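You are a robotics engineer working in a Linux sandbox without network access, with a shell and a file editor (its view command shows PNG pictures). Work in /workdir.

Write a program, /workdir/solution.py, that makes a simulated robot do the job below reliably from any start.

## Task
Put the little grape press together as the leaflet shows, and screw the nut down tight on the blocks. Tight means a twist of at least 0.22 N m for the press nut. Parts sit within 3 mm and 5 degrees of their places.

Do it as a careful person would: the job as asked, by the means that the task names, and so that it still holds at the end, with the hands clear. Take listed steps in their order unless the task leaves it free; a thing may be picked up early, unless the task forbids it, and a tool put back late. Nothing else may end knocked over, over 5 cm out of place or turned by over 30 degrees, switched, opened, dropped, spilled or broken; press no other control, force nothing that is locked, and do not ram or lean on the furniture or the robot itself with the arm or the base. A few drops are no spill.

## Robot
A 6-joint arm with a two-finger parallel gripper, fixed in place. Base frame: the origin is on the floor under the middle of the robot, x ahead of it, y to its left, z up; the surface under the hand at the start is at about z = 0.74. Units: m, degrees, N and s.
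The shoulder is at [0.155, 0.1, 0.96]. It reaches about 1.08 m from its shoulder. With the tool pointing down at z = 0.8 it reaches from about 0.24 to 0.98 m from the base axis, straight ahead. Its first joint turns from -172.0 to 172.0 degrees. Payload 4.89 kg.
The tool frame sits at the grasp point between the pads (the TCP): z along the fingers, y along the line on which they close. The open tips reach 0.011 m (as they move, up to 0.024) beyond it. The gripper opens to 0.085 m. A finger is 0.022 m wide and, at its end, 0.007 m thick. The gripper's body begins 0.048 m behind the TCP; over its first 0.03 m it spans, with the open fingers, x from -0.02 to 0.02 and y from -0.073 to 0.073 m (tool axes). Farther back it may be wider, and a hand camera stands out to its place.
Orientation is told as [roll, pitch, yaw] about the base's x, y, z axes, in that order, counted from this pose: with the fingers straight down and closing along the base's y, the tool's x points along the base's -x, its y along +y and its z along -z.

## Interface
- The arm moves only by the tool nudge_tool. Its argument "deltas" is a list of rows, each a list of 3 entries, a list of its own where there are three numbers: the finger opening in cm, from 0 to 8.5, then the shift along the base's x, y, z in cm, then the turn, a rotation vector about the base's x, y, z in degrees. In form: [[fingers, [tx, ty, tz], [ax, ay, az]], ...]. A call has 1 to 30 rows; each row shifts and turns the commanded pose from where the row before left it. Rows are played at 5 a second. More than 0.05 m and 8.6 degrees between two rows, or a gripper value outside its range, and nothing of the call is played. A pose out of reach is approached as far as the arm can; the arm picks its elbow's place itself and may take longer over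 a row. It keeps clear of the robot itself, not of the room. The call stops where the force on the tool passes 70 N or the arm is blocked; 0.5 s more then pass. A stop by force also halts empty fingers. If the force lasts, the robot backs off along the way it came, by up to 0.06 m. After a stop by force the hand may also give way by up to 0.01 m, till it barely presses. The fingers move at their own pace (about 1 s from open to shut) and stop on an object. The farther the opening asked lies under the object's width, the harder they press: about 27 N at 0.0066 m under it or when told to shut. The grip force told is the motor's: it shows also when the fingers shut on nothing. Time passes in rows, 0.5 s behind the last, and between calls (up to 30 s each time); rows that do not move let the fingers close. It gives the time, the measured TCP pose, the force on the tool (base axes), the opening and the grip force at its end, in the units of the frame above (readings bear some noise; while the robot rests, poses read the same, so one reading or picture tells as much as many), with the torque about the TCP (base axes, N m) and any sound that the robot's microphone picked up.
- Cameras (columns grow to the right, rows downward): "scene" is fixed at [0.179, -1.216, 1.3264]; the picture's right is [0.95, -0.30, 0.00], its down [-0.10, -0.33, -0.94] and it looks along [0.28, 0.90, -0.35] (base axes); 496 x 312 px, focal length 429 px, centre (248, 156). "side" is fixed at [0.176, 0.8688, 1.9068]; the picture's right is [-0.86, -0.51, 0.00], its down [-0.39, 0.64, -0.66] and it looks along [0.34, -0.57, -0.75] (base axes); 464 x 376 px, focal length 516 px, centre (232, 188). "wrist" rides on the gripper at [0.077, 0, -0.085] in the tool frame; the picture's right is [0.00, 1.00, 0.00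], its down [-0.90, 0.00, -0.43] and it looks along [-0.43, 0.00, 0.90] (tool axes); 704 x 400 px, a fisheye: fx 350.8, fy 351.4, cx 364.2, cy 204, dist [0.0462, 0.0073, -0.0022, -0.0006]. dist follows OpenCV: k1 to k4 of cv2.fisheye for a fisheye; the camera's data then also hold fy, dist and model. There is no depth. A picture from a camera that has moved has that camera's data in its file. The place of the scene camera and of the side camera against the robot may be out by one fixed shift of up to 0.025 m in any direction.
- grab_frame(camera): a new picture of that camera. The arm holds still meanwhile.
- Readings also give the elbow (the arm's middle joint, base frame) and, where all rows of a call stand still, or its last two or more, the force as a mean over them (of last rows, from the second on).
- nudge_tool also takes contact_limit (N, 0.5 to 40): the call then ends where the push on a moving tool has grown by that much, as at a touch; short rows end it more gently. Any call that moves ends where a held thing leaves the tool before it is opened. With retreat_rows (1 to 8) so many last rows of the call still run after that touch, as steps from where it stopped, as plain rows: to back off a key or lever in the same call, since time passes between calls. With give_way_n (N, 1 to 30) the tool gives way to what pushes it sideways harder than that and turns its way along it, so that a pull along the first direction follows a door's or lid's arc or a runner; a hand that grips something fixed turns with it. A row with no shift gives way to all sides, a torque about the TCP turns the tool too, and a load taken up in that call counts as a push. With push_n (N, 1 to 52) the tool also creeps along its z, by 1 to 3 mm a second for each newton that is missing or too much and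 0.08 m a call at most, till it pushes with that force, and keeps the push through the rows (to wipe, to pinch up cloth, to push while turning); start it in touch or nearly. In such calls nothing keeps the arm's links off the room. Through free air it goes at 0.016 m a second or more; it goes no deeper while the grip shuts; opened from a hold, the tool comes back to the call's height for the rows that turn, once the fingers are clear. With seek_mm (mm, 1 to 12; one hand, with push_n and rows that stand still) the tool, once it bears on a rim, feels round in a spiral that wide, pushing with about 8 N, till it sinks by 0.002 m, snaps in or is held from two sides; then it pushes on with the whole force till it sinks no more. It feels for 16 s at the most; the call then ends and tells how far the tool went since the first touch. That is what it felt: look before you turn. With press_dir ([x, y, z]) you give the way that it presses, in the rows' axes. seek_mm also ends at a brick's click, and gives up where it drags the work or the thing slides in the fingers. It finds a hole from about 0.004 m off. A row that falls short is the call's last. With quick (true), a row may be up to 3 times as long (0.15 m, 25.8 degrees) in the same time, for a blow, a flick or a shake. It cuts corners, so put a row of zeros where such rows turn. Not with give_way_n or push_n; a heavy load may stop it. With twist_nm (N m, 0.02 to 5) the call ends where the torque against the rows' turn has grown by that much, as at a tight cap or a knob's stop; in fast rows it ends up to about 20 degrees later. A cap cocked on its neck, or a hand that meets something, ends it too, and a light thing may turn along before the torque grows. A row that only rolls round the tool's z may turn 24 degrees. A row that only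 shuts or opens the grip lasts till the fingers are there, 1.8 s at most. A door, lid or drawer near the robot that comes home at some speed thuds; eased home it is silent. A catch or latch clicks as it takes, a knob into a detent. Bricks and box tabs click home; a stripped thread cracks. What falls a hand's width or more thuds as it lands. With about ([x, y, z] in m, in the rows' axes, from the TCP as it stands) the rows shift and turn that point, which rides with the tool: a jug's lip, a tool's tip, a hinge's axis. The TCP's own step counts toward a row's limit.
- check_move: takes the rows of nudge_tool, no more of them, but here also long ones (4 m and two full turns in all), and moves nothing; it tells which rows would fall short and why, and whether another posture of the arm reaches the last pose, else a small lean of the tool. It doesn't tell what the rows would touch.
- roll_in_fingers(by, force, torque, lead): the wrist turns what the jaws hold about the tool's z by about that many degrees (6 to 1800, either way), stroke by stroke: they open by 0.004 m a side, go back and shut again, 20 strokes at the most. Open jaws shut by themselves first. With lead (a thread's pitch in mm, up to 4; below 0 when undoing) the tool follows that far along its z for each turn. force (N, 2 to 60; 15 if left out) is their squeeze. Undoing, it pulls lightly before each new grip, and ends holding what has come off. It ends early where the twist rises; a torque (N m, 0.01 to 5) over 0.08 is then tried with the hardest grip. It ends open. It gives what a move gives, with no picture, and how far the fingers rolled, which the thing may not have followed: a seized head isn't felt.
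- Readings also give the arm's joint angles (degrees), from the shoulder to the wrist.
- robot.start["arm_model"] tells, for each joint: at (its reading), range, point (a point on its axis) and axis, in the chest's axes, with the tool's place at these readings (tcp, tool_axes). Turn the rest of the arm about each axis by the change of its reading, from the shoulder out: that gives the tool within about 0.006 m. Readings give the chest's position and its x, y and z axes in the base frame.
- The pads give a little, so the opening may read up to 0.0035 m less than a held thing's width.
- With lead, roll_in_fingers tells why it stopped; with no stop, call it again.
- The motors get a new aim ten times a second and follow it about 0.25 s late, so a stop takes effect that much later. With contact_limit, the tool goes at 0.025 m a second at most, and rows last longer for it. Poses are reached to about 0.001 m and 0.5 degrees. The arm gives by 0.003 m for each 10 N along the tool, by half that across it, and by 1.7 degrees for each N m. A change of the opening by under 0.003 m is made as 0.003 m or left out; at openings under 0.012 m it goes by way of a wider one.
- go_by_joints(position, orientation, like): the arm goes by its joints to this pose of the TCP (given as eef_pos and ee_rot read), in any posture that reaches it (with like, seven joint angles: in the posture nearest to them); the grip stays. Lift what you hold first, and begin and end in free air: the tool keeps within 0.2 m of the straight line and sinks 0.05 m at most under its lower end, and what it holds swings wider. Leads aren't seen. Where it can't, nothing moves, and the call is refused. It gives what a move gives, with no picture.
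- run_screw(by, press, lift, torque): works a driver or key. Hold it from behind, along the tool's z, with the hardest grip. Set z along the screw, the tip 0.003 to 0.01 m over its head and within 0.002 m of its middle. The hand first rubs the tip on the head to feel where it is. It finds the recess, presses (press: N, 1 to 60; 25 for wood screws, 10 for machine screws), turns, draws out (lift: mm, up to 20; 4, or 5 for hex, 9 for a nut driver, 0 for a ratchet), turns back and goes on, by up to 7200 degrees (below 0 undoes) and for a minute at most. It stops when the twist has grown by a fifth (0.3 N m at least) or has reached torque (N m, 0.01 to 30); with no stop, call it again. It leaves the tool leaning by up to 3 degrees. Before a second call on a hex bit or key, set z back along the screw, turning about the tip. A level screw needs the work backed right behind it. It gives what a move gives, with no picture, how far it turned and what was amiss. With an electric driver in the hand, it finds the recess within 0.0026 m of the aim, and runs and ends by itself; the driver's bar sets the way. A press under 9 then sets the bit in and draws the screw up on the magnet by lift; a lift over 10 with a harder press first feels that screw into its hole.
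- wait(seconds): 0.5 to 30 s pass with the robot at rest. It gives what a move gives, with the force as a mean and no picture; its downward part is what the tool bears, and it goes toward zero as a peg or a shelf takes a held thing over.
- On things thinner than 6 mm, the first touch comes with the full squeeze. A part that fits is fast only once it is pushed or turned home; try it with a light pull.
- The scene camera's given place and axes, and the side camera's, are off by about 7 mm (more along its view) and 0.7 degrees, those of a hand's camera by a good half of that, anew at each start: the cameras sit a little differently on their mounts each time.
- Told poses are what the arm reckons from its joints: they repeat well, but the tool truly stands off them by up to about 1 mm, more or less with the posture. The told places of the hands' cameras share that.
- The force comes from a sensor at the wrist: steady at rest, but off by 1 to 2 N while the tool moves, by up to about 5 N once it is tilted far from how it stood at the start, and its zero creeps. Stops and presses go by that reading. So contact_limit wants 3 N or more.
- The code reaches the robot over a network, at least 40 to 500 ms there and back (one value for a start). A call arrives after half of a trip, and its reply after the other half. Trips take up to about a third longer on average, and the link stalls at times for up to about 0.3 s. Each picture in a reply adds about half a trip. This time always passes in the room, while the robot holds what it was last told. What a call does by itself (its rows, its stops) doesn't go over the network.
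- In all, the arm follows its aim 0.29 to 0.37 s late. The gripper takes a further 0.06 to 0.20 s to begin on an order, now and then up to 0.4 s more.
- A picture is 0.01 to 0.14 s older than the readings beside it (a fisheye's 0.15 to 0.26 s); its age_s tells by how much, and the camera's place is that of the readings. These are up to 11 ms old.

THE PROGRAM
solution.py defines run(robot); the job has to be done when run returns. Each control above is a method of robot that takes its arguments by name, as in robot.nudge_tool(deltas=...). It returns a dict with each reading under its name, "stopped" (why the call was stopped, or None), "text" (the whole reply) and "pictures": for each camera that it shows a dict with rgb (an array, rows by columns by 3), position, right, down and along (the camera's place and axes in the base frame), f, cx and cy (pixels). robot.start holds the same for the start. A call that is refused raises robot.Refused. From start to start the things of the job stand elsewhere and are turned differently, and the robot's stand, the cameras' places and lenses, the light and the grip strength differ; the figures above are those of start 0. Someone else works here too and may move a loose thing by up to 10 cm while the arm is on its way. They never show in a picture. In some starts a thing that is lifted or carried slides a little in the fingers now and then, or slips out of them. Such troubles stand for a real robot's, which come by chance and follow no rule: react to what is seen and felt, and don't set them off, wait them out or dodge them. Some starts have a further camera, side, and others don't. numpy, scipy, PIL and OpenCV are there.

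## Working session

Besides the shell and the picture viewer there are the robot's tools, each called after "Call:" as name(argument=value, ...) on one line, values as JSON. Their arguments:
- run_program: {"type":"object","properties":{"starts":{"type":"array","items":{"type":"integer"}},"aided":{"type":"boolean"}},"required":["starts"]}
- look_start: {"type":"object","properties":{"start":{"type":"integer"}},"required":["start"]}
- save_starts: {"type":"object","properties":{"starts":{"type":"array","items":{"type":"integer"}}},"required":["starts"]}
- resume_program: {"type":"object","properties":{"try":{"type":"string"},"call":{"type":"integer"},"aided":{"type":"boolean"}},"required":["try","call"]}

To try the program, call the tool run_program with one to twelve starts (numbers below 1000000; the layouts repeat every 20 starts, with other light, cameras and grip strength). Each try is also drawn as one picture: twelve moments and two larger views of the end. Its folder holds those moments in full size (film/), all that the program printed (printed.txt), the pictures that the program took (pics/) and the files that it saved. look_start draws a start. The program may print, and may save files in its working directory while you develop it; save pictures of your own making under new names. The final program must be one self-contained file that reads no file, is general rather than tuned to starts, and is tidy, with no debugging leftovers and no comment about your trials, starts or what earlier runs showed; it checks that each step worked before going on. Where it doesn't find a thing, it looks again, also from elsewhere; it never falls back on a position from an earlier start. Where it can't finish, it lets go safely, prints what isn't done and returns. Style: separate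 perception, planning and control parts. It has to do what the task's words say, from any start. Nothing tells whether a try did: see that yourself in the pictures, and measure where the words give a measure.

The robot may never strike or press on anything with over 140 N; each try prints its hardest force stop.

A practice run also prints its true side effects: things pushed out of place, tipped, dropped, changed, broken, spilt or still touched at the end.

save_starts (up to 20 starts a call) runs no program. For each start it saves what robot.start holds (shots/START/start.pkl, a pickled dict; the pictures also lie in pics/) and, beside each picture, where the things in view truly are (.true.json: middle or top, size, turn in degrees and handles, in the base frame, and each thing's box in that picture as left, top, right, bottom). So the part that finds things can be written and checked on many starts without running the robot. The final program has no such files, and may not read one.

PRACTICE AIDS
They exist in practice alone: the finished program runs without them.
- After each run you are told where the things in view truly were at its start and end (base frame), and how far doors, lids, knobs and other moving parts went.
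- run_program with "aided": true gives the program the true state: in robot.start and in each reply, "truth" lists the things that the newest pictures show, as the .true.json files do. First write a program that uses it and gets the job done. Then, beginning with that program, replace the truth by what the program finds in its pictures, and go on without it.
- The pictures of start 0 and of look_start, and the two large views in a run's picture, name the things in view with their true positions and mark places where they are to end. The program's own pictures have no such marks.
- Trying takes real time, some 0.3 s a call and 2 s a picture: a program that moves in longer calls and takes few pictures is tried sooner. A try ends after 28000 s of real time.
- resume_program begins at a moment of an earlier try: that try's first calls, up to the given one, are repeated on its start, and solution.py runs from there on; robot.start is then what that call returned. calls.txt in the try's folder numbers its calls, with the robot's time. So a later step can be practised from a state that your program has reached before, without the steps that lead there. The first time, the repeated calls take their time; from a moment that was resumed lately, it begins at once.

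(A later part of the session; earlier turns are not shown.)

```bash
cd /workdir && cat src/c_perception.py
```

```text
# ======================================================================================
# Perception
# ======================================================================================

def ramp(values, low, high):
    return np.clip((values - low) / (high - low), 0.0, 1.0)


def sample(image, pixels, interpolation=cv2.INTER_LINEAR):
    """Look up an image at an array of pixels; outside it reads zero."""
    flat = pixels.reshape(-1, 2).astype(np.float32)
    grid = np.resize(flat, (-(-len(flat) // 1024), 1024, 2))
    values = cv2.remap(image, grid, None, interpolation).reshape(-1, *image.shape[2:])
    return values[:len(flat)].reshape(*pixels.shape[:-1], *image.shape[2:])


class Optics:
    """What is learnt about a camera: how it really sits on its mount, and its colour cast."""

    def __init__(self):
        self.offset, self.grey = np.eye(4), np.zeros(2, np.float32)


class View:
    """One picture. For the wrist camera, the opening tells where the fingers hide it."""

    def __init__(self, picture, optics, opening=None):
        axes = np.array([picture[name] for name in ("right", "down", "along")]).T
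        self.told = shift(*picture["position"])
        self.told[:3, :3] = Rotation.from_matrix(axes).as_matrix()
        self.picture, self.optics, self.opening = picture, optics, opening
        self.focal = np.array([picture["f"], picture.get("fy", picture["f"])])
        self.centre = np.array([picture["cx"], picture["cy"]])
        self.distortion = np.array(picture["dist"]) if picture.get("model") == "fisheye" else None
        self.rgb = np.asarray(picture["rgb"])
        self.size = np.array(self.rgb.shape[1::-1])

    @property
    def pose(self):
        return self.told @ self.optics.offset

    @property
    def eye(self):
        return self.pose[:3, 3]

    @property
    def tool(self):
        return self.told @ inverse(CAMERA_ON_TOOL)

    @property
    def hand(self):
        return [] if self.opening is None else [hand_at(self.tool, self.opening)]

    def _bend(self, angle):
        if self.distortion is None:
            return np.tan(np.minimum(angle, 1.4))
        return angle * np.polyval([*self.distortion[::-1], 1.0], np.minimum(angle, 1.4) ** 2)

    def project(self, points, pose=None):
        local = apply(inverse(self.pose if pose is None else pose), points)
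        aside = np.hypot(local[..., 0], local[..., 1]) + 1e-12
        return local[..., :2] * (self._bend(np.arctan2(aside, local[..., 2])) / aside)[..., None] * self.focal + self.centre

    def rays(self, pixels):
        flat = (pixels - self.centre) / self.focal
        aside, table = np.linalg.norm(flat, axis=-1) + 1e-12, np.linspace(0, 1.4, 600)
        angle = np.interp(aside, self._bend(table), table)
        local = np.concatenate([flat * (np.sin(angle) / aside)[..., None], np.cos(angle)[..., None]], -1)
        return local @ self.pose[:3, :3].T

    def shows(self, pixels, margin=2.0):
        return np.all((pixels > margin) & (pixels < self.size - 1 - margin), axis=-1)

    def image(self):
        return cv2.GaussianBlur(self.rgb.astype(np.float32), (0, 0), 0.6)

    def clear(self):
        """One where the hand hides nothing, zero elsewhere."""
        columns, rows = np.meshgrid(*(np.arange(1.5, size, 4) for size in self.size))
        rays = self.rays(np.stack([columns, rows], -1).reshape(-1, 2))
        free = np.isinf(cast(self.hand, self.eye, rays, mm(2))[0]).reshape(rows.shape)
        return cv2.resize(free.astype(np.float32), tuple(self.size))

    @property
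    def chroma(self):
        """The logarithms of red over green and of green over blue."""
        levels = np.log(cv2.GaussianBlur(self.image, (0, 0), 0.6) + 6.0)
        return levels[..., :2] - levels[..., 1:]

    @functools.lru_cache(maxsize=64)
    def _likeness(self, colour, grey):
        redness, yellowness = np.moveaxis(self.chroma - grey, -1, 0)
        reddish = ramp(redness - 1.6 * yellowness, -0.1, 0.15)
        if colour == RED:
            likeness = reddish * ramp(redness, 0.15, 0.35)
        else:
            warmth = (yellowness + 0.5 * redness) * (0.85 + 0.35 * ramp(self.image[..., 0], 130, 220))
            likeness = (1 - reddish) * ramp(warmth, 0.15, 0.31) * ramp(redness, -0.03, 0.05)
        return ((2 * likeness - 1) * self.clear).astype(np.float32)

    def likeness(self, colour):
        """From -1 to 1, how much each pixel has that colour; zero where the hand is."""
        return self._likeness(colour, tuple(self.optics.grey))

    @functools.lru_cache(maxsize=32)
    def edge_field(self, blur):
        """How strongly edges run each way: the two traceless parts of the structure tensor."""
        across, down = (cv2.Sobel(self.image, cv2.CV_32F, *order, scale=0.125) for order in ((1, 0), (0, 1)))
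        xx, yy, xy = (across * across).sum(2), (down * down).sum(2), (across * down).sum(2)
        return cv2.GaussianBlur(np.dstack([xx - yy, 2 * xy]) / (xx + yy + 60.0)[..., None], (0, 0), blur)


# ---- Finding things by their colour and outline ----------------------------------------

def square_grid(centre, half, step, z):
    line = np.arange(-half, half + 1) * step
    x, y = np.meshgrid(centre[0] + line, centre[1] + line)
    return np.stack([x, y, np.full(x.shape, z)], -1)


def mosaic(views, images, grid):
    """Blend one image of each view on a level grid, favouring the views from straight above."""
    total, weights = 0.0, 1e-9
    for view, image in zip(views, images):
        pixels = view.project(grid)
        weight = sample(view.clear, pixels) * unit(view.eye - grid)[..., 2] ** 6
        total, weights = total + weight * sample(image, pixels), weights + weight
    return (total / weights).astype(np.float32)


def learn_grey(views, centre):
    """Take the colour cast from the bare table, which is most of what lies round the press."""
    grid = square_grid(centre, 30, 0.01, centre[2]).reshape(-1, 3)
    grid = grid[np.linalg.norm(grid - centre, axis=1) > 0.14]
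    found = [sample(view.chroma, view.project(grid))[sample(view.clear, view.project(grid)) > 0.9] for view in views]
    found = np.vstack(found)
    grey = np.percentile(found, 35, axis=0)
    for _ in range(5):
        grey = found[np.linalg.norm(found - grey, axis=1) < 0.06].mean(0)
    views[0].optics.grey = grey.astype(np.float32)


def reddest_spot(view, base, level):
    """Where, within the arm's reach, a view shows the largest red thing; None if there is none."""
    grid = square_grid(base, 100, 0.01, level)
    redness = ndimage.gaussian_filter(np.maximum(sample(view.likeness(RED), view.project(grid)), 0), 6)
    redness *= np.abs(np.linalg.norm(grid[..., :2] - base, axis=-1) - 0.65) < 0.35
    return grid.reshape(-1, 3)[redness.argmax()] if redness.max() > 0.3 else None


def find_leaflet(views, centre, facing):
    """The leaflet, from the white bar that its lower margin makes on the table; it faces the robot."""
    step, half = mm(4), 62
    grid = square_grid(centre, 190, step, centre[2])
    brightness = [view.image.min(2) / np.median(view.image.min(2)[view.clear > 0.9]) for view in views]
    picture = mosaic(views, brightness, grid)
    picture = np.clip(picture / np.percentile(picture[np.linalg.norm(grid - centre, axis=-1) < 0.25], 80), 0.92, 1.5)
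    best = (0.03, None)
    for yaw in facing - 90 + np.arange(-70, 71, 2):
        x, y = np.moveaxis(apply(turn("z", -yaw), square_grid((0, 0), half, step, 0))[..., :2] / MM, -1, 0)
        zones = [(abs(x) < 210) & (y > 2) & (y < 16), (abs(x) < 210) & (y < -2) & (y > -20),
                 (abs(x - 232) < 10) & (abs(y - 8) < 12), (abs(x + 232) < 10) & (abs(y - 8) < 12)]
        inside, *round_it = (cv2.filter2D(picture, -1, (zone / zone.sum()).astype(np.float32)) for zone in zones)
        score = (np.mean(round_it, 0) + np.max(round_it, 0)) / -2 + inside
        score[np.linalg.norm(grid - centre, axis=-1) > 0.5] = 0
        if score.max() > best[0]:
            best = score.max(), Thing(LEAFLET, upright(*grid.reshape(-1, 3)[score.argmax()], yaw))
    return best[1]


def cell_size(shape):
    return mm(2.0) if shape.ball[1] < mm(90) else mm(3.0)


def outline_kernel(shape, pose, eye):
    """The shape's outline on the level through its middle: positive inside, negative on a band round it."""
    step, middle = cell_size(shape), apply(pose, shape.ball[0])
    half = int(1.3 * shape.ball[1] / step) + 5

    def shadow(points):
        points = apply(pose, points)
        points = eye + (points - eye) * ((middle[2] - eye[2]) / (points[:, 2] - eye[2]))[:, None]
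        cells = np.clip(np.round((points[:, :2] - middle[:2]) / step).astype(int) + half, 0, 2 * half)
        mask = np.zeros((2 * half + 1, 2 * half + 1), np.uint8)
        mask[cells[:, 1], cells[:, 0]] = 1
        return cv2.morphologyEx(mask, cv2.MORPH_CLOSE, np.ones((3, 3), np.uint8))

    inside, whole = shadow(shape.skin(step, shape.colour)), shadow(shape.skin(step))
    band = cv2.dilate(whole, cv2.getStructuringElement(cv2.MORPH_ELLIPSE, (9, 9))) - whole
    return (inside / inside.sum() - band / band.sum()).astype(np.float32) / 2


def best_views(views, point, radius, count):
    """The views that show the surroundings of a point whole, near and from above."""
    ring = point + radius * np.array([(0, 0, 0), (1, 0, 0), (-1, 0, 0), (0, 1, 0), (0, -1, 0)])
    ranked = []
    for view in views:
        sight, shown = view.eye - point, sample(view.clear, view.project(ring)).mean()
        if shown > 0.7:
            ranked.append((shown ** 4 * unit(sight)[2] ** 2 / np.linalg.norm(sight), len(ranked), view))
    return [view for *_, view in sorted(ranked, reverse=True)[:count]]


def turned_on_spot(thing, degrees):
    return about(thing.middle, turn("z", degrees)) @ thing.pose


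def match_outline(views, guess, spread, turns=range(0, 360, 10)):
    """Shift and turn a thing on the table till its outline fits best; gives it with its score, 1 at most."""
    shape, step = guess.shape, cell_size(guess.shape)
    views, slack = best_views(views, guess.middle, 0.6 * shape.ball[1], 3), int(spread / step)
    best, flats = (guess, 0.0), None
    for degrees in turns if views else ():
        pose = turned_on_spot(guess, degrees)
        kernels = [outline_kernel(shape, pose, view.eye) for view in views]
        if flats is None:
            grid = square_grid(guess.middle, len(kernels[0]) // 2 + slack, step, guess.middle[2])
            flats = [sample(view.likeness(shape.colour), view.project(grid)) for view in views]
        scores = np.mean([cv2.matchTemplate(flat, kernel, cv2.TM_CCORR) for flat, kernel in zip(flats, kernels)], 0)
        if scores.max() > best[1]:
            row, column = np.array(np.unravel_index(scores.argmax(), scores.shape)) - slack
            best = Thing(shape, shift(column * step, row * step) @ pose), float(scores.max())
    return best


def find_outlines(views, model, centre, radius, count, known=()):
    """The likeliest free places, within a radius, for things that rest like the model: (thing, score) pairs."""
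    shape, step = model.shape, cell_size(model.shape)
    grid = square_grid(centre, int((radius + shape.ball[1]) / step), step, model.middle[2])
    above = model.middle + (0, 0, 1.0)
    kernel = np.mean([outline_kernel(shape, turned_on_spot(model, angle), above) for angle in range(0, 360, 30)], 0)
    picture = mosaic(views, [(view.likeness(shape.colour) + 1) * view.clear for view in views], grid)
    promise = cv2.filter2D(picture, -1, kernel) * (np.linalg.norm(grid[..., :2] - centre[:2], axis=-1) < radius)
    peaks = (promise == ndimage.maximum_filter(promise, int(mm(36) / step))) & (promise > 0.1)
    guesses = (Thing(shape, shift(*(spot - model.middle)) @ model.pose) for spot in grid[peaks][np.argsort(-promise[peaks])])
    guesses = (guess for guess in guesses if not any(thing.distance([guess.middle])[0] < mm(12) for thing in known))
    return [match_outline(views, guess, mm(24)) for guess in itertools.islice(guesses, count)]


def overlap(first, second):
    """Whether one thing reaches well into the other."""
    if np.linalg.norm(first.middle - second.middle) > first.shape.ball[1] + second.shape.ball[1]:
        return False
    core = apply(first.pose, first.shape.layer(mm(-20), mm(-3), 160))
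    return min(second.distance(first.skin(mm(6))).min(), second.distance(core).min() - mm(3)) < mm(-3.5)


def pick_distinct(matches, wanted, known, least=0.55):
    """The best matches that do not share a place, as many of each shape as are wanted."""
    found = []
    for thing, score in sorted(matches, key=lambda match: -match[1]):
        missing = wanted.count(thing.shape) > sum(other.shape is thing.shape for other in found)
        if score > least and missing and not any(overlap(thing, other) for other in found + known):
            found.append(thing)
    return found


# ---- Measuring a thing by its edges -----------------------------------------------------

def freedom(x=0.0, y=0.0, z=0.0, roll=0.0, pitch=0.0, yaw=0.0):
    """How far a pose may be off along and about the axes of a frame, given in mm and degrees."""
    return np.concatenate([np.array([x, y, z]) * MM, np.radians([roll, pitch, yaw])]) + 1e-7


def displaced(thing, frame, step):
    return Thing(thing.shape, frame @ twist(step) @ inverse(frame) @ thing.pose)


BESIDE = 2.5  # pixels from an edge at which the colour on either side of it is read


def edges_in_view(view, thing, others, margin):
    """The thing's edge points that the view shows.

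    Gives them in its frame and as pixels, their normals in the picture, and which of their sides are its wood.
    """
    local, tangents = thing.shape.edges(apply(inverse(thing.pose), view.eye))
    points, tangents = apply(thing.pose, local), tangents @ thing.pose[:3, :3].T
    pixels, rays = view.project(points), unit(points - view.eye)
    distance = np.linalg.norm(points - view.eye, axis=1)
    shown = view.shows(pixels, margin + 2) & (np.linalg.norm(np.cross(rays, tangents), axis=1) > 0.25)
    shown &= cast([thing], view.eye, rays, mm(-0.5))[0] > distance
    shown &= cast(others, view.eye, rays, mm(-0.2))[0] > distance - mm(1)
    shown &= cast(others, view.eye, rays, mm(0.8))[0] > distance - mm(12)
    shown &= cast(view.hand, view.eye, rays, mm(0.5))[0] > distance
    along = unit(view.project(points + 1e-4 * tangents) - pixels)[shown]
    pixels, normals = pixels[shown], np.stack([-along[:, 1], along[:, 0]], 1)
    wooden = [cast([thing], view.eye, view.rays(pixels + way * BESIDE * normals))[1] == WOOD for way in (-1, 1)]
    return local[shown], pixels, normals, wooden


def plausibility(view, pixels, normals, wooden):
    """Near 1 where edges have wood on the sides where they should, and small elsewhere; points go along axis -2."""
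    weight = np.ones(pixels.shape[:-1])
    for way, side in zip((-1, 1), wooden):
        if side.any():
            likeness = sample(view.likeness(WOOD), pixels + way * BESIDE * normals)
< truncated lines 302-356 >
...lt_rng(0), np.zeros((8, 6))
    for narrowing, blur in ((1.0, 2.4), (0.35, 1.6), (0.12, 1.1), (0.05, 0.8)):
        steps = best[:, None] + narrowing * spread * random.normal(size=(len(best), tries // len(best), 6))
        steps[:, 0] = best
        poses = frame @ twist(steps.reshape(-1, 6)) @ inverse(frame) @ thing.pose
        merit = sum(edge_merit(view, poses, edges, blur) for view, edges in shown) / max(len(shown), 1)
        merit = (merit - 0.002 * ((steps.reshape(-1, 6) / spread) ** 2).sum(1)).reshape(len(best), -1)
        best = steps[np.arange(len(best)), merit.argmax(1)]
    return best[merit.max(1).argmax()]


def measure(views, thing, others, spread, frame=None, tries=400):
    """Fit a thing's edges to the pictures, with the freedom given in a frame (else level, at its middle).

    Gives the thing as fitted and the share of its shown edge points that have an edge under them.
    """
    frame = upright(*thing.middle, yaw_of(thing.pose)) if frame is None else frame
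    step = lock_on(views, thing, others, frame, spread, tries) if tries else np.zeros(6)
    for reach in (4, 3, 2, 2):
        matches = [match_edges(view, displaced(thing, frame, step), others, reach) for view in views]

        def misfit(step):
            pose = displaced(thing, frame, step).pose
            return np.concatenate([((view.project(apply(pose, local)) - pixels) * normals).sum(1)
                                   for view, (local, pixels, normals, _) in zip(views, matches)])

        step = least_misfit(misfit, spread, step, reach / 5, 150 * len(views))
    support = np.sum(np.abs(misfit(step)) < 0.8) / max(sum(match[3] for match in matches), 30)
    return displaced(thing, frame, step), float(support)


def find_press(view, spot):
    """The press near a spot, or None. Its slots give its turn but for ninths, and its rib tells which."""
    matches = find_outlines([view], Thing(PRESS, shift(0, 0, spot[2])), spot, 0.2, 2)
    press, score = max(matches, key=lambda match: match[1], default=(None, 0.0))
    if score < 0.6:
        return None
    press = measure([view], press, [], freedom(2.5, 2.5, 4, yaw=14))[0]
    ninths = (Thing(PRESS, press.pose @ turn("z", angle)) for angle in range(0, 360, 40))
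    press, support = max((measure([view], ninth, [], freedom(1, 1, 2, yaw=1), tries=0) for ninth in ninths),
                         key=lambda fit: fit[1])
    return press if support > 0.5 else None


def adjust_camera(views, press, seen, pads=None):
    """Fit the camera's offset and the press's pose to the edges of the things as seen in each view."""
    optics, frame = views[0].optics, press.pose
    spread = np.concatenate([freedom(20, 20, 5, 0, 0, 10), freedom(4, 4, 4, 0.5, 0.5, 0.5)])
    step = np.concatenate([np.zeros(6), untwist(optics.offset)])
    for reach in (3, 2):
        matches = [match_edges(view, thing, [], reach) for view, thing in zip(views, seen)]

        def misfit(step):
            pose, offset = displaced(press, frame, step[:6]).pose, twist(step[6:])
            return np.concatenate([
                ((view.project(apply(view.tool if thing.shape is pads else pose, local), view.told @ offset) - pixels)
                 * normals).sum(1) for view, thing, (local, pixels, normals, _) in zip(views, seen, matches)])

        for tolerance in (8.0, 2.0, 0.5):
            step = least_misfit(misfit, spread, step, tolerance, 500 * len(views))
        optics.offset, fitted = twist(step[6:]), displaced(press, frame, step[:6])
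        seen = [Thing(pads, view.tool) if thing.shape is pads else fitted for view, thing in zip(views, seen)]
    return fitted, float(np.sum(np.abs(misfit(step)) < 0.8) / max(sum(match[3] for match in matches), 30))


def calibrate(views, others, press):
    """Find how the camera sits on the hand, from close views of the press and from the fingers in all views.

    Gives the press and the share of the edges that fit.
    """
    seen = [measure([view], match_outline([view], press, mm(15), [0])[0], [], freedom(2, 2, 4, 0, 0, 3))[0]
            for view in views]
    press = adjust_camera(views, press, seen)[0]
    blurred = View(dict(views[0].picture, rgb=np.mean([view.rgb for view in views + others], 0)), views[0].optics)
    pads = Thing(make_pads(np.mean([view.opening for view in views + others])), blurred.tool)
    pads = measure([blurred], pads, [], freedom(2, 2, 3, 0.5, 0.5, 0.5), blurred.tool)[0]
    return adjust_camera(views + [blurred] * 2, press, [press] * len(views) + [pads] * 2, pads.shape)


def colour_agreement(view, thing, others):
    """How well the thing's colour fills its outline and ends there: 1 at best, None if it is not in view."""
    outline = view.project(thing.skin(mm(6)))
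    low, high = np.maximum(outline.min(0) - 14, 0), np.minimum(outline.max(0) + 14, view.size - 1)
    pixels = np.stack(np.meshgrid(np.arange(low[0], high[0], 2), np.arange(low[1], high[1], 2)), -1).reshape(-1, 2)
    if len(pixels) < 50:
        return None
    rays = view.rays(pixels)
    depth, colour = cast([thing], view.eye, rays, mm(-1))
    rest = cast(others + view.hand, view.eye, rays, mm(1.5))[0]
    inside = (depth < rest) & (colour == thing.shape.colour)
    band = np.isinf(cast([thing], view.eye, rays, mm(1))[0]) & np.isfinite(cast([thing], view.eye, rays, mm(7))[0])
    if inside.sum() < 25:
        return None
    likeness = sample(view.likeness(thing.shape.colour), pixels)
    spilt = np.sum((likeness + 1)[band & np.isinf(rest)]) / max(band.sum(), 1)
    return float(likeness[inside].mean() + 1 - spilt) / 2


def confidence(views, thing, others, support):
    """How sure it is that the thing is there: the support of its edges, lessened where its colour is not seen."""
    agreements = [colour_agreement(view, thing, others) for view in views]
    agreements = [agreement for agreement in agreements if agreement is not None]
    note("      confidence", thing.shape.name, support, np.array(agreements))
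    return support * float(ramp(np.mean(agreements or [0.0]), 0.2, 0.55))


def recognise(views, part, others, slack):
    """Measure a part that should be within about so many mm of where it is thought to be; with the confidence."""
    tilt = 0.0 if np.abs(part.pose[2, :3]).max() > 1 - 1e-6 else 1.5
    yaw = 0.0 if part.shape is HOOP and not tilt else 1.3 * slack
    seen, support = measure(views, part, others, freedom(slack, slack, 1.0 + tilt, tilt, tilt, yaw))
    return seen, confidence(views, seen, others, support)


def refind(views, base, riders, others):
    """The pose of the press or the rack, which may have been moved with the parts on it; None if it is not seen."""
    shape = Shape(base.shape.name)
    for thing in [base] + riders:
        shape.include(thing.shape, inverse(base.pose) @ thing.pose)
    whole = Thing(shape, base.pose)
    seen, support = measure(views, whole, others, freedom(2, 2, 0.5, yaw=2))
    if support < 0.55:
        guess = match_outline(views, whole, mm(120), range(-48, 49, 6))[0]
        guesses = (Thing(shape, turned_on_spot(guess, angle)) for angle in range(-80, 81, 10))
        seen, support = max((measure(views, guess, others, freedom(3, 3, 0.5, yaw=4)) for guess in guesses),
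                            key=lambda fit: fit[1])
    note("    refind", shape.name, support, err(inverse(base.pose) @ seen.pose))
    return seen.pose if support > 0.5 else None


def measure_nut(view, nut, press, others):
    """The nut on the spindle, with its support. Its handle is sought all round, but likeliest where it was."""
    guess = Thing(NUT, upright(*press.pose[:2, 3], nut.pose[2, 3], yaw_of(nut.pose)))
    pose = measure([view], guess, others, freedom(0.7, 0.7, 1.5, yaw=3))[0].pose
    fits = [measure([view], Thing(HANDLE, pose @ turn("z", angle)), others, freedom(0.3, 0.3, 0.3, yaw=8))
            for angle in range(-80, 81, 20)]
    handle = max(fits, key=lambda fit: fit[1] - gap(fit[0].pose, pose)[1] / 600)[0]
    return measure([view], Thing(NUT, handle.pose), others, freedom(0.5, 0.5, 1.0, yaw=1), tries=0)


def measure_hold(view, part, others, width, slack):
    """Measure a part between the fingers. It lies within about so many mm of where it was, or has slid.

    A slide goes downwards and swivels the part about the pads; the less it is like that, the better it has to fit.
    """
    pads = view.tool @ shift(0, 0, tip_reach(width) - mm(8))
    frame = pads @ turn("y", np.degrees(np.arctan2(-pads[2, 0], -pads[2, 2])))
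    play = freedom(0, 0.5, 0, 1.5, 0, 0.5) if part.shape is HOOP else freedom(0, 0.15, 0, 0.1, 0, 0.2)
    fits = [measure([view], part, others, slack * freedom(1, 0, 1.2, pitch=0.8) + play, frame, 400 * (slack > 0.5))]
    for size in (1, 2, 4):
        guess = Thing(part.shape, frame @ shift(0, 0, size * mm(2)) @ inverse(frame) @ part.pose)
        fits.append(measure([view], guess, others, freedom(0.7, 0, 2 * size, pitch=2.5 * size) + play, frame, 2400))
    shown = np.array([len(edges_in_view(view, fit, others, 0)[0]) for fit, _ in fits])
    slides = np.array([untwist(inverse(frame) @ fit.pose @ inverse(part.pose) @ frame) for fit, _ in fits])
    sideways, down, swivel = slides[:, 0] / MM, slides[:, 2] / MM, np.degrees(slides[:, 4])
    oddness = 0.02 * (np.abs(sideways) + np.maximum(-down, 0)) + 0.004 * (np.abs(down) + np.abs(swivel))
    merit = np.array([support for _, support in fits]) * shown / max(shown.max(), 1) - oddness
    merit[0] += 0.02
    return fits[merit.argmax()]


# ---- Finding a part that may lie any way, on anything ----------------------------------

class Evidence:
    """Cells round a spot: positive where the views agree on something unknown of a colour, negative where not."""

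    STEP = mm(3)

    def __init__(self, views, colour, known, centre, radius):
        half = int(radius / self.STEP)
        cells = np.stack([square_grid(centre, half, self.STEP, centre[2] + z) for z in np.arange(-0.5, 72) * self.STEP])
        self.corner, self.cells = cells[0, 0, 0], cells
        favour, against = np.zeros((2, *cells.shape[:3]), np.float32)
        for view in views:
            columns, rows = np.meshgrid(*(np.arange(0.5, size, 2) for size in view.size))
            depth, met = cast(known, view.eye, view.rays(np.stack([columns, rows], -1).reshape(-1, 2)), mm(1))
            depth, explained = (cv2.resize(image.reshape(rows.shape).astype(np.float32), tuple(view.size))
                                for image in (np.minimum(depth, 9.0), met == colour))
            likeness = view.likeness(colour)
            seen = sample(np.dstack([np.minimum(likeness, 1 - explained), depth]), view.project(cells))
            vote = seen[..., 0] * (np.linalg.norm(cells - view.eye, axis=-1) < seen[..., 1])
            favour, against = favour + np.maximum(vote, 0), against + np.maximum(-vote, 0)
        self.values = np.clip(favour / len(views) * (1 - np.minimum(against, 1)) - against / 2, -1, 1)
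        self.values[0] = -1
        for thing in known:
            self.values[self._index(thing.skin(self.STEP))] = -1
        self.values[-1] = self.values[:, [0, -1]] = self.values[:, :, [0, -1]] = -0.5

    def _index(self, points):
        index = np.round((points - self.corner) / self.STEP).astype(np.int32)
        return tuple(np.clip(index[..., 2 - axis], 0, size - 1) for axis, size in enumerate(self.values.shape))

    def score(self, shape, poses):
        """For each pose, how well the shape lies in the evidence and how little of it is left round the shape."""
        inside = self.values[self._index(apply_each(poses, shape.layer(mm(-20), mm(-1.5), 160)))]
        outside = self.values[self._index(apply_each(poses, shape.layer(mm(3), mm(8), 120)))]
        return inside.mean(1) - 0.5 * np.maximum(outside, 0).mean(1)

    def candidates(self, shape, count):
        """The best-scoring distinct poses, found by climbing from many random ones."""
        random, tries = np.random.default_rng(0), 24000
        weights = np.maximum(ndimage.uniform_filter(np.maximum(self.values, 0), 3).ravel(), 0).astype(float) ** 2 + 1e-9
        spots = self.cells.reshape(-1, 3)[random.choice(weights.size, tries, p=weights / weights.sum())]
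        poses = twist(np.outer(random.uniform(0, 2 * np.pi, tries), (0, 0, 0, 0, 0, 1)))
        poses = poses @ np.array(LIES[shape])[random.integers(len(LIES[shape]), size=tries)]
        poses[::2, :3, :3] = Rotation.random(tries // 2, random_state=0).as_matrix()
        core = shape.layer(mm(-20), mm(-1.5), 160)
        poses[:, :3, 3] = spots - np.einsum("kij,kj->ki", poses[:, :3, :3], core[random.integers(len(core), size=tries)])
        into, out = shift(*shape.ball[0]), shift(*-shape.ball[0])
        for keep, size in ((400, 1.0), (400, 0.7), (300, 0.5), (200, 0.35), (120, 0.25), (120, 0.15), (120, 0.1)):
            poses = poses[np.argsort(-self.score(shape, poses))[:keep]]
            steps = size * freedom(8, 8, 8, 14, 14, 14) * random.normal(size=(keep, 24, 6))
            steps[:, 0] = 0
            varied = poses[:, None] @ into @ twist(steps.reshape(-1, 6)).reshape(keep, -1, 4, 4) @ out
            poses = varied[np.arange(keep), self.score(shape, varied.reshape(-1, 4, 4)).reshape(keep, -1).argmax(1)]
        scores, found = self.score(shape, poses), []
        for k in np.argsort(-scores):
            skin = apply(poses[k], shape.skin(mm(12)))
            if len(found) < count and scores[k] > 0.02 and all(other.distance(skin).max() > mm(5) for other in found):
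                found.append(Thing(shape, poses[k]))
        return found


def settle(views, part, support, known):
    """Lay a part that is nearly level on its face, if it then fits about as well; gives it with its support."""
    axes = part.pose[:3, :3] * np.sign(part.pose[2, :3])
    axis = axes[:, axes[2].argmax()]
    if axis[2] > np.cos(np.radians(6)):
        lean = unit(np.cross(axis, (0, 0, 1))) * np.arccos(min(axis[2], 1.0))
        level = Thing(part.shape, about(part.middle, twist([0, 0, 0, *lean])) @ part.pose)
        level, level_support = measure(views, level, known, freedom(1.5, 1.5, 1.5, yaw=2))
        if level_support > support - 0.04:
            return level, level_support
    return part, support


def locate(views, shape, known, centre, radius, guesses):
    """A part of that shape near a spot on the table's level, however it lies, with the confidence; or (None, 0)."""
    fits = [measure(views, guess, known, freedom(2, 2, 3, 4, 4, 3), tries=640)
            for guess in Evidence(views, shape.colour, known, centre, radius).candidates(shape, 8)]
    fits += [measure(views, guess, known, freedom(4, 1, 1, 1, 1, 1)) for guess in guesses]
    fits = [settle(views, *fit, known) for fit in fits if fit[1] > 0.3]
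    fits = [fit for fit in fits if not any(overlap(fit[0], other) for other in known)]
    fits = [(thing, confidence(views, thing, known, support)) for thing, support in fits]
    return max(fits, key=lambda fit: fit[1], default=(None, 0.0))
```

```bash
cd /workdir && sed -n 298,360p src/c_perception.py; cat src/d_kinematics.py src/f_arm.py
```

```text
    weight = np.ones(pixels.shape[:-1])
    for way, side in zip((-1, 1), wooden):
        if side.any():
            likeness = sample(view.likeness(WOOD), pixels + way * BESIDE * normals)
            weight = np.minimum(weight, np.where(side, 0.15 + 0.85 * ramp(likeness, -0.9, 0.0), 1.0))
    return weight


def match_edges(view, thing, others, reach):
    """Look across each shown edge point, up to so many pixels, for the edge in the picture."""
    local, pixels, normals, wooden = edges_in_view(view, thing, others, reach)
    if not len(local):
        return local, pixels, normals, 0
    offsets = np.arange(-reach - 1, reach + 1.01, 0.5)
    across = pixels + offsets[:, None, None] * normals
    along = np.stack([normals[:, 1], -normals[:, 0]], 1)
    profile = np.mean([sample(view.image, across + aside * along, cv2.INTER_CUBIC) for aside in (-1.5, 0, 1.5)], 0)
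    slope = np.linalg.norm(profile[2:] - profile[:-2], axis=2)
    before, here, after, offsets = slope[:-2], slope[1:-1], slope[2:], offsets[2:-2]
    strength = here * plausibility(view, across[2:-2], normals, wooden) ** 2
    merit = ((here > before) & (here >= after) & (strength > 4)) * np.sqrt(strength)
    merit *= np.exp(-(offsets / reach) ** 2)[:, None]
    found = np.flatnonzero(merit.max(0) > 0)
    peak = merit[:, found].argmax(0)
    before, here, after = before[peak, found], here[peak, found], after[peak, found]
    offset = offsets[peak] + 0.25 * (before - after) / (before - 2 * here + after - 1e-9)
    return local[found], pixels[found] + offset[:, None] * normals[found], normals[found], len(local)


def least_misfit(misfit, spread, start, tolerance, worth):
    """Robust Gauss-Newton steps on a misfit in pixels, held near zero by each unknown's spread.

    Neighbouring points share their errors, so all of them count for no more than `worth` points.
    """
    step = start.copy()
    for _ in range(3):
        residual = misfit(step)
        slopes = np.stack([(misfit(step + 1e-6 * axis) - residual) / 1e-6 if free > 1e-6 else 0 * residual
                           for axis, free in zip(np.eye(len(step)), spread)], 1)
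        weighted = slopes.T / (1 + (residual / tolerance) ** 2) ** 1.5 * min(1.0, worth / max(len(residual), 1))
        step -= np.linalg.solve(weighted @ slopes + np.diag(spread ** -2.0), weighted @ residual + step / spread ** 2)
    return step


def edge_merit(view, poses, edges, blur):
    """For each of many poses, how well the edge points lie on edges of the picture: 1 at most."""
    local, _, normals, wooden = edges
    some = slice(None, None, len(local) // 250 + 1)
    pixels, (x, y) = view.project(apply_each(poses, local[some])), normals[some].T
    field = sample(view.edge_field(blur), pixels)
    along = field[..., 0] * (x * x - y * y) + field[..., 1] * 2 * x * y
    return (along * plausibility(view, pixels, normals[some], [side[some] for side in wooden])).mean(1)


def lock_on(views, thing, others, frame, spread, tries):
    """Try many poses, ever closer round the best few, for the one whose edges lie best on those in the pictures."""
    shown = [(view, edges_in_view(view, thing, others, 0)) for view in views]
    shown = [(view, edges) for view, edges in shown if len(edges[0]) > 10]
    random, best = np.random.default_rng(0), np.zeros((8, 6))
    for narrowing, blur in ((1.0, 2.4), (0.35, 1.6), (0.12, 1.1), (0.05, 0.8)):
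        steps = best[:, None] + narrowing * spread * random.normal(size=(len(best), tries // len(best), 6))
        steps[:, 0] = best
        poses = frame @ twist(steps.reshape(-1, 6)) @ inverse(frame) @ thing.pose


# ======================================================================================
# Planning
# ======================================================================================

DOWN = np.diag([-1.0, 1.0, -1.0, 1.0])


def tool_pose(reading):
    pose = shift(*reading["eef_pos"])
    pose[:3, :3] = Rotation.from_euler("xyz", reading["ee_rot"], degrees=True).as_matrix()
    return pose @ DOWN


def lean_of(tool):
    return 180.0 - tilt_of(tool)


def lean_and_heading(tool):
    """A tool's orientation as a turn about the vertical followed by a lean (a rotation vector)."""
    axis = np.cross((0, 0, -1.0), tool[:3, 2])
    lean = unit(axis) * np.arctan2(np.linalg.norm(axis), -tool[2, 2])
    return lean, yaw_of(twist([0, 0, 0, *-lean]) @ tool @ DOWN)


class Kinematics:
    """The arm's joints, in the elbow-up posture that it starts in."""

    # Narrower than the joints' ranges, so that the arm keeps clear of itself and of its stand.
    LIMITS = np.array([(-109, 125), (-40, 100), (14, 152), (20, 220), (20, 160), (-168, 168)])
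    LINK_RADIUS = mm(70)

    def __init__(self, start):
        model = start["arm_model"]
        used = [k for k, axis in enumerate(model["axis"]) if np.any(axis)]
        chest = shift(*start["chest position"])
        chest[:3, :3] = np.array(start["chest axes"]).T
        self.start = np.array(model["at"])[used]
        self.points = apply(chest, np.array(model["point"])[used])
        self.axes = unit(np.array(model["axis"])[used] @ chest[:3, :3].T)
        self.cross = np.array([np.cross(np.eye(3), axis) for axis in self.axes])
        self.home = tool_pose(start)
        self.base = self.points[0, :2]

    def polar(self, point):
        x, y = point[:2] - self.base
        return float(np.hypot(x, y)), float(np.degrees(np.arctan2(y, x)))

    def around(self, radius, azimuth, z):
        return apply(upright(*self.base, z, azimuth), (radius, 0, 0))

    def forward(self, angles):
        """The tool pose at these angles, with each joint's axis and middle."""
        change = np.radians(angles - self.start)[:, None, None]
        turns = np.eye(3) + np.sin(change) * self.cross + (1 - np.cos(change)) * self.cross @ self.cross
        links = np.tile(np.eye(4), (6, 1, 1))
        links[:, :3, :3], links[:, :3, 3] = turns, self.points - np.einsum("kij,kj->ki", turns, self.points)
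        chain = np.array(list(itertools.accumulate(links, np.matmul)))
        axes, points = (np.einsum("kij,kj->ki", chain[:, :3, :3], vectors) for vectors in (self.axes, self.points))
        return chain[-1] @ self.home, axes, points + chain[:, :3, 3]

    def solve(self, goal, leeway=0.0):
        """The joint angles for a tool pose, or None where they are beyond their limits by more than the leeway."""
        swing = wrap(self.polar(goal[:3, 3])[1] - self.polar(self.home[:3, 3])[1])
        roll = swing - lean_and_heading(goal)[1] + lean_and_heading(self.home)[1]
        angles = self.start + (swing, 0, 0, 0, 0, roll)
        for _ in range(25):
            tool, axes, points = self.forward(angles)
            error = np.concatenate([goal[:3, 3] - tool[:3, 3], untwist(goal @ inverse(tool))[3:]])
            if np.abs(error).max() < 1e-3:
                angles[[0, 5]] = wrap(angles[[0, 5]])
                within = (self.LIMITS[:, 0] - leeway <= angles) & (angles <= self.LIMITS[:, 1] + leeway)
                return angles if within.all() else None
            slopes = np.hstack([np.cross(axes, tool[:3, 3] - points), axes])
            step = np.degrees(np.linalg.solve(slopes @ slopes.T + 1e-5 * np.eye(6), slopes @ error))
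            angles = angles + step / max(1.0, np.abs(step).max() / 25.0)
            angles[2] = max(angles[2], 4.0)
        return None

    def links(self, angles):
        """Points along the middle of the forearm and the wrist."""
        elbow, first, second = self.forward(angles)[2][2:5]
        return np.vstack([np.linspace(elbow, first, 9), np.linspace(first, second, 4)])

    def between(self, start, goal, fractions):
        """Tool poses on the straight way between two, rolling the way that the wrist can."""
        (lean, heading), (goal_lean, goal_heading) = lean_and_heading(start), lean_and_heading(goal)
        ends = [self.polar(pose[:3, 3])[1] + self.start[0] - self.polar(self.home[:3, 3])[1] for pose in (start, goal)]
        expected = ends[1] - ends[0] - wrap(ends[1] - goal_heading) + wrap(ends[0] - heading)
        swing = expected + wrap(goal_heading - heading - expected)
        return [shift(*(start[:3, 3] + t * (goal[:3, 3] - start[:3, 3])))
                @ twist([0, 0, 0, *(lean + t * (goal_lean - lean))]) @ turn("z", heading + t * swing) @ DOWN
                for t in fractions]


def looking_at(point, distance, heading, slant):
    """The tool pose that aims the camera at a point, along a heading and slanted from the vertical."""
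    camera = upright(*point, heading) @ turn("y", -slant) @ DOWN @ turn("z", 90) @ shift(0, 0, -distance)
    return camera @ inverse(CAMERA_ON_TOOL)


# ======================================================================================
# Control
# ======================================================================================

class Trouble(Exception):
    """A step did not work; the spot tells where to look for what has become of things."""

    def __init__(self, message, spot=None):
        super().__init__(message)
        self.spot = spot


class NoWay(Trouble):
    """The arm has no clear way to a pose."""


class Arm:
    """Moves the tool. It keeps track of the pose that was last commanded, and of what is held, in the tool's frame."""

    def __init__(self, robot, planner):
        self.robot, self.reading = robot, robot.start
        self.planner, self.kinematics = planner, planner.kinematics
        self.optics = Optics()
        self.aim, self.asked_opening = self.tool, WIDEST
        self.held = self.grip = None

    @property
    def tool(self):
        return tool_pose(self.reading)

    @property
    def opening(self):
        return self.reading["gripper_width"]

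    @property
    def carried(self):
        return Thing(self.held.shape, self.tool @ self.held.pose)

    def _check_hold(self):
        left = "left the tool" in (self.reading["stopped"] or "")
        if self.held and (left or self.opening < self.grip.width - mm(5)):
            part, self.held = self.carried, None
            raise Trouble(f"the {part.shape.name} slipped out of the fingers", part.middle)

    def _nudge(self, poses, **options):
        rows = [[100 * float(self.asked_opening), (100 * (pose - before)[:3, 3]).tolist(),
                 np.degrees(untwist(pose @ inverse(before))[3:]).tolist()]
                for before, pose in itertools.pairwise([self.aim] + poses)]
        self.reading = self.robot.nudge_tool(deltas=rows, **options)
        distance, angle = gap(poses[-1], self.tool)
        arrived = not self.reading["stopped"] and distance < mm(5) and angle < 2.5
        if not arrived or "seek_mm" in options:
            self.aim = self.tool
        elif "push_n" in options:
            self.aim = raised(poses[-1], self.tool[2, 3] - poses[-1][2, 3] - mm(0.3) * options["push_n"])
        else:
            self.aim = blend(poses[-1], self.tool, 0.25 if distance < mm(2) else 0.8)
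        self._check_hold()
        return arrived

    def _follow(self, poses, **options):
        """Play the poses as rows, and come to rest; tells whether the tool came to the last one."""
        poses = poses + poses[-1:]
        return all(self._nudge(poses[first:first + 30], **options) for first in range(0, len(poses), 30))

    @staticmethod
    def _rows(chain, pace):
        """Rows along a chain of poses that begin and end softly, at most a pace or 8 degrees apart."""
        steps = [max(distance / pace, angle / 8.0, 1e-6) for distance, angle in map(gap, chain, chain[1:])]
        marks = np.cumsum([0.0] + steps)
        even = np.linspace(0, 1, 1 + int(np.ceil(1.4 * marks[-1])))[1:]
        eased = np.interp((even - 0.35 * np.sin(2 * np.pi * even) / (2 * np.pi)) * marks[-1], marks, range(len(chain)))
        return [blend(chain[k], chain[k + 1], along - k) for along in eased for k in [min(int(along), len(steps) - 1)]]

    def _line(self, start, goal, pace):
        return self._rows(self.kinematics.between(start, goal, np.linspace(0, 1, 9)), pace)

    def feel(self, *goals, pace=mm(5), **options):
        """Go straight from pose to pose under one of the robot's guards; tells whether the tool got there."""
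        legs = itertools.pairwise((self.aim, *goals))
        return self._follow([pose for start, goal in legs for pose in self._line(start, goal, pace)], **options)

    def roll(self, degrees, **options):
        """Turn evenly about the vertical, in one call."""
        angles = np.linspace(0, degrees, 1 + int(np.ceil(abs(degrees) / 8.2)))[1:]
        self._follow([about(self.aim[:3, 3], turn("z", angle)) @ self.aim for angle in angles], **options)

    def seek(self):
        """Feel round for the way in, pressing down lightly."""
        self._follow([self.aim] * 2, push_n=10, seek_mm=3, press_dir=[0, 0, -1])

    def _pass(self, poses):
        if not self._follow(poses):
            raise Trouble("the arm did not get where it was sent", self.tool[:3, 3])

    def move(self, goal, pace=mm(12)):
        self._pass(self._line(self.aim, goal, pace))

    def travel(self, goal, opening=0.0, floor=LOW):
        """Go to a pose over or round everything, changing to an opening on the way (0 keeps the grip)."""
        way = self.planner.route(self.aim, goal, max(self.opening, opening), self.held, floor)
        if way is None:
            raise NoWay("there is no clear way for the arm")
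        self.asked_opening, pace = opening, mm(30 if self.held else 45)
        self._pass(self._line(self.aim, way[0], pace) + self._rows(way, pace) + self._line(way[-1], goal, mm(25)))

    def rise(self, least=0.0):
        """Go straight up till the hand is clear of things, however wide it opens next."""
        heights = [self.planner.headroom(self.aim, opening, self.held) for opening in (self.opening, mm(45), WIDEST)]
        self.feel(raised(self.aim, max(least, *heights)), pace=mm(14))

    def set_fingers(self, opening):
        self.asked_opening = opening
        self._nudge([self.aim])

    def look(self):
        return View(self.robot.grab_frame(camera="wrist")["pictures"]["wrist"], self.optics, self.opening)
```

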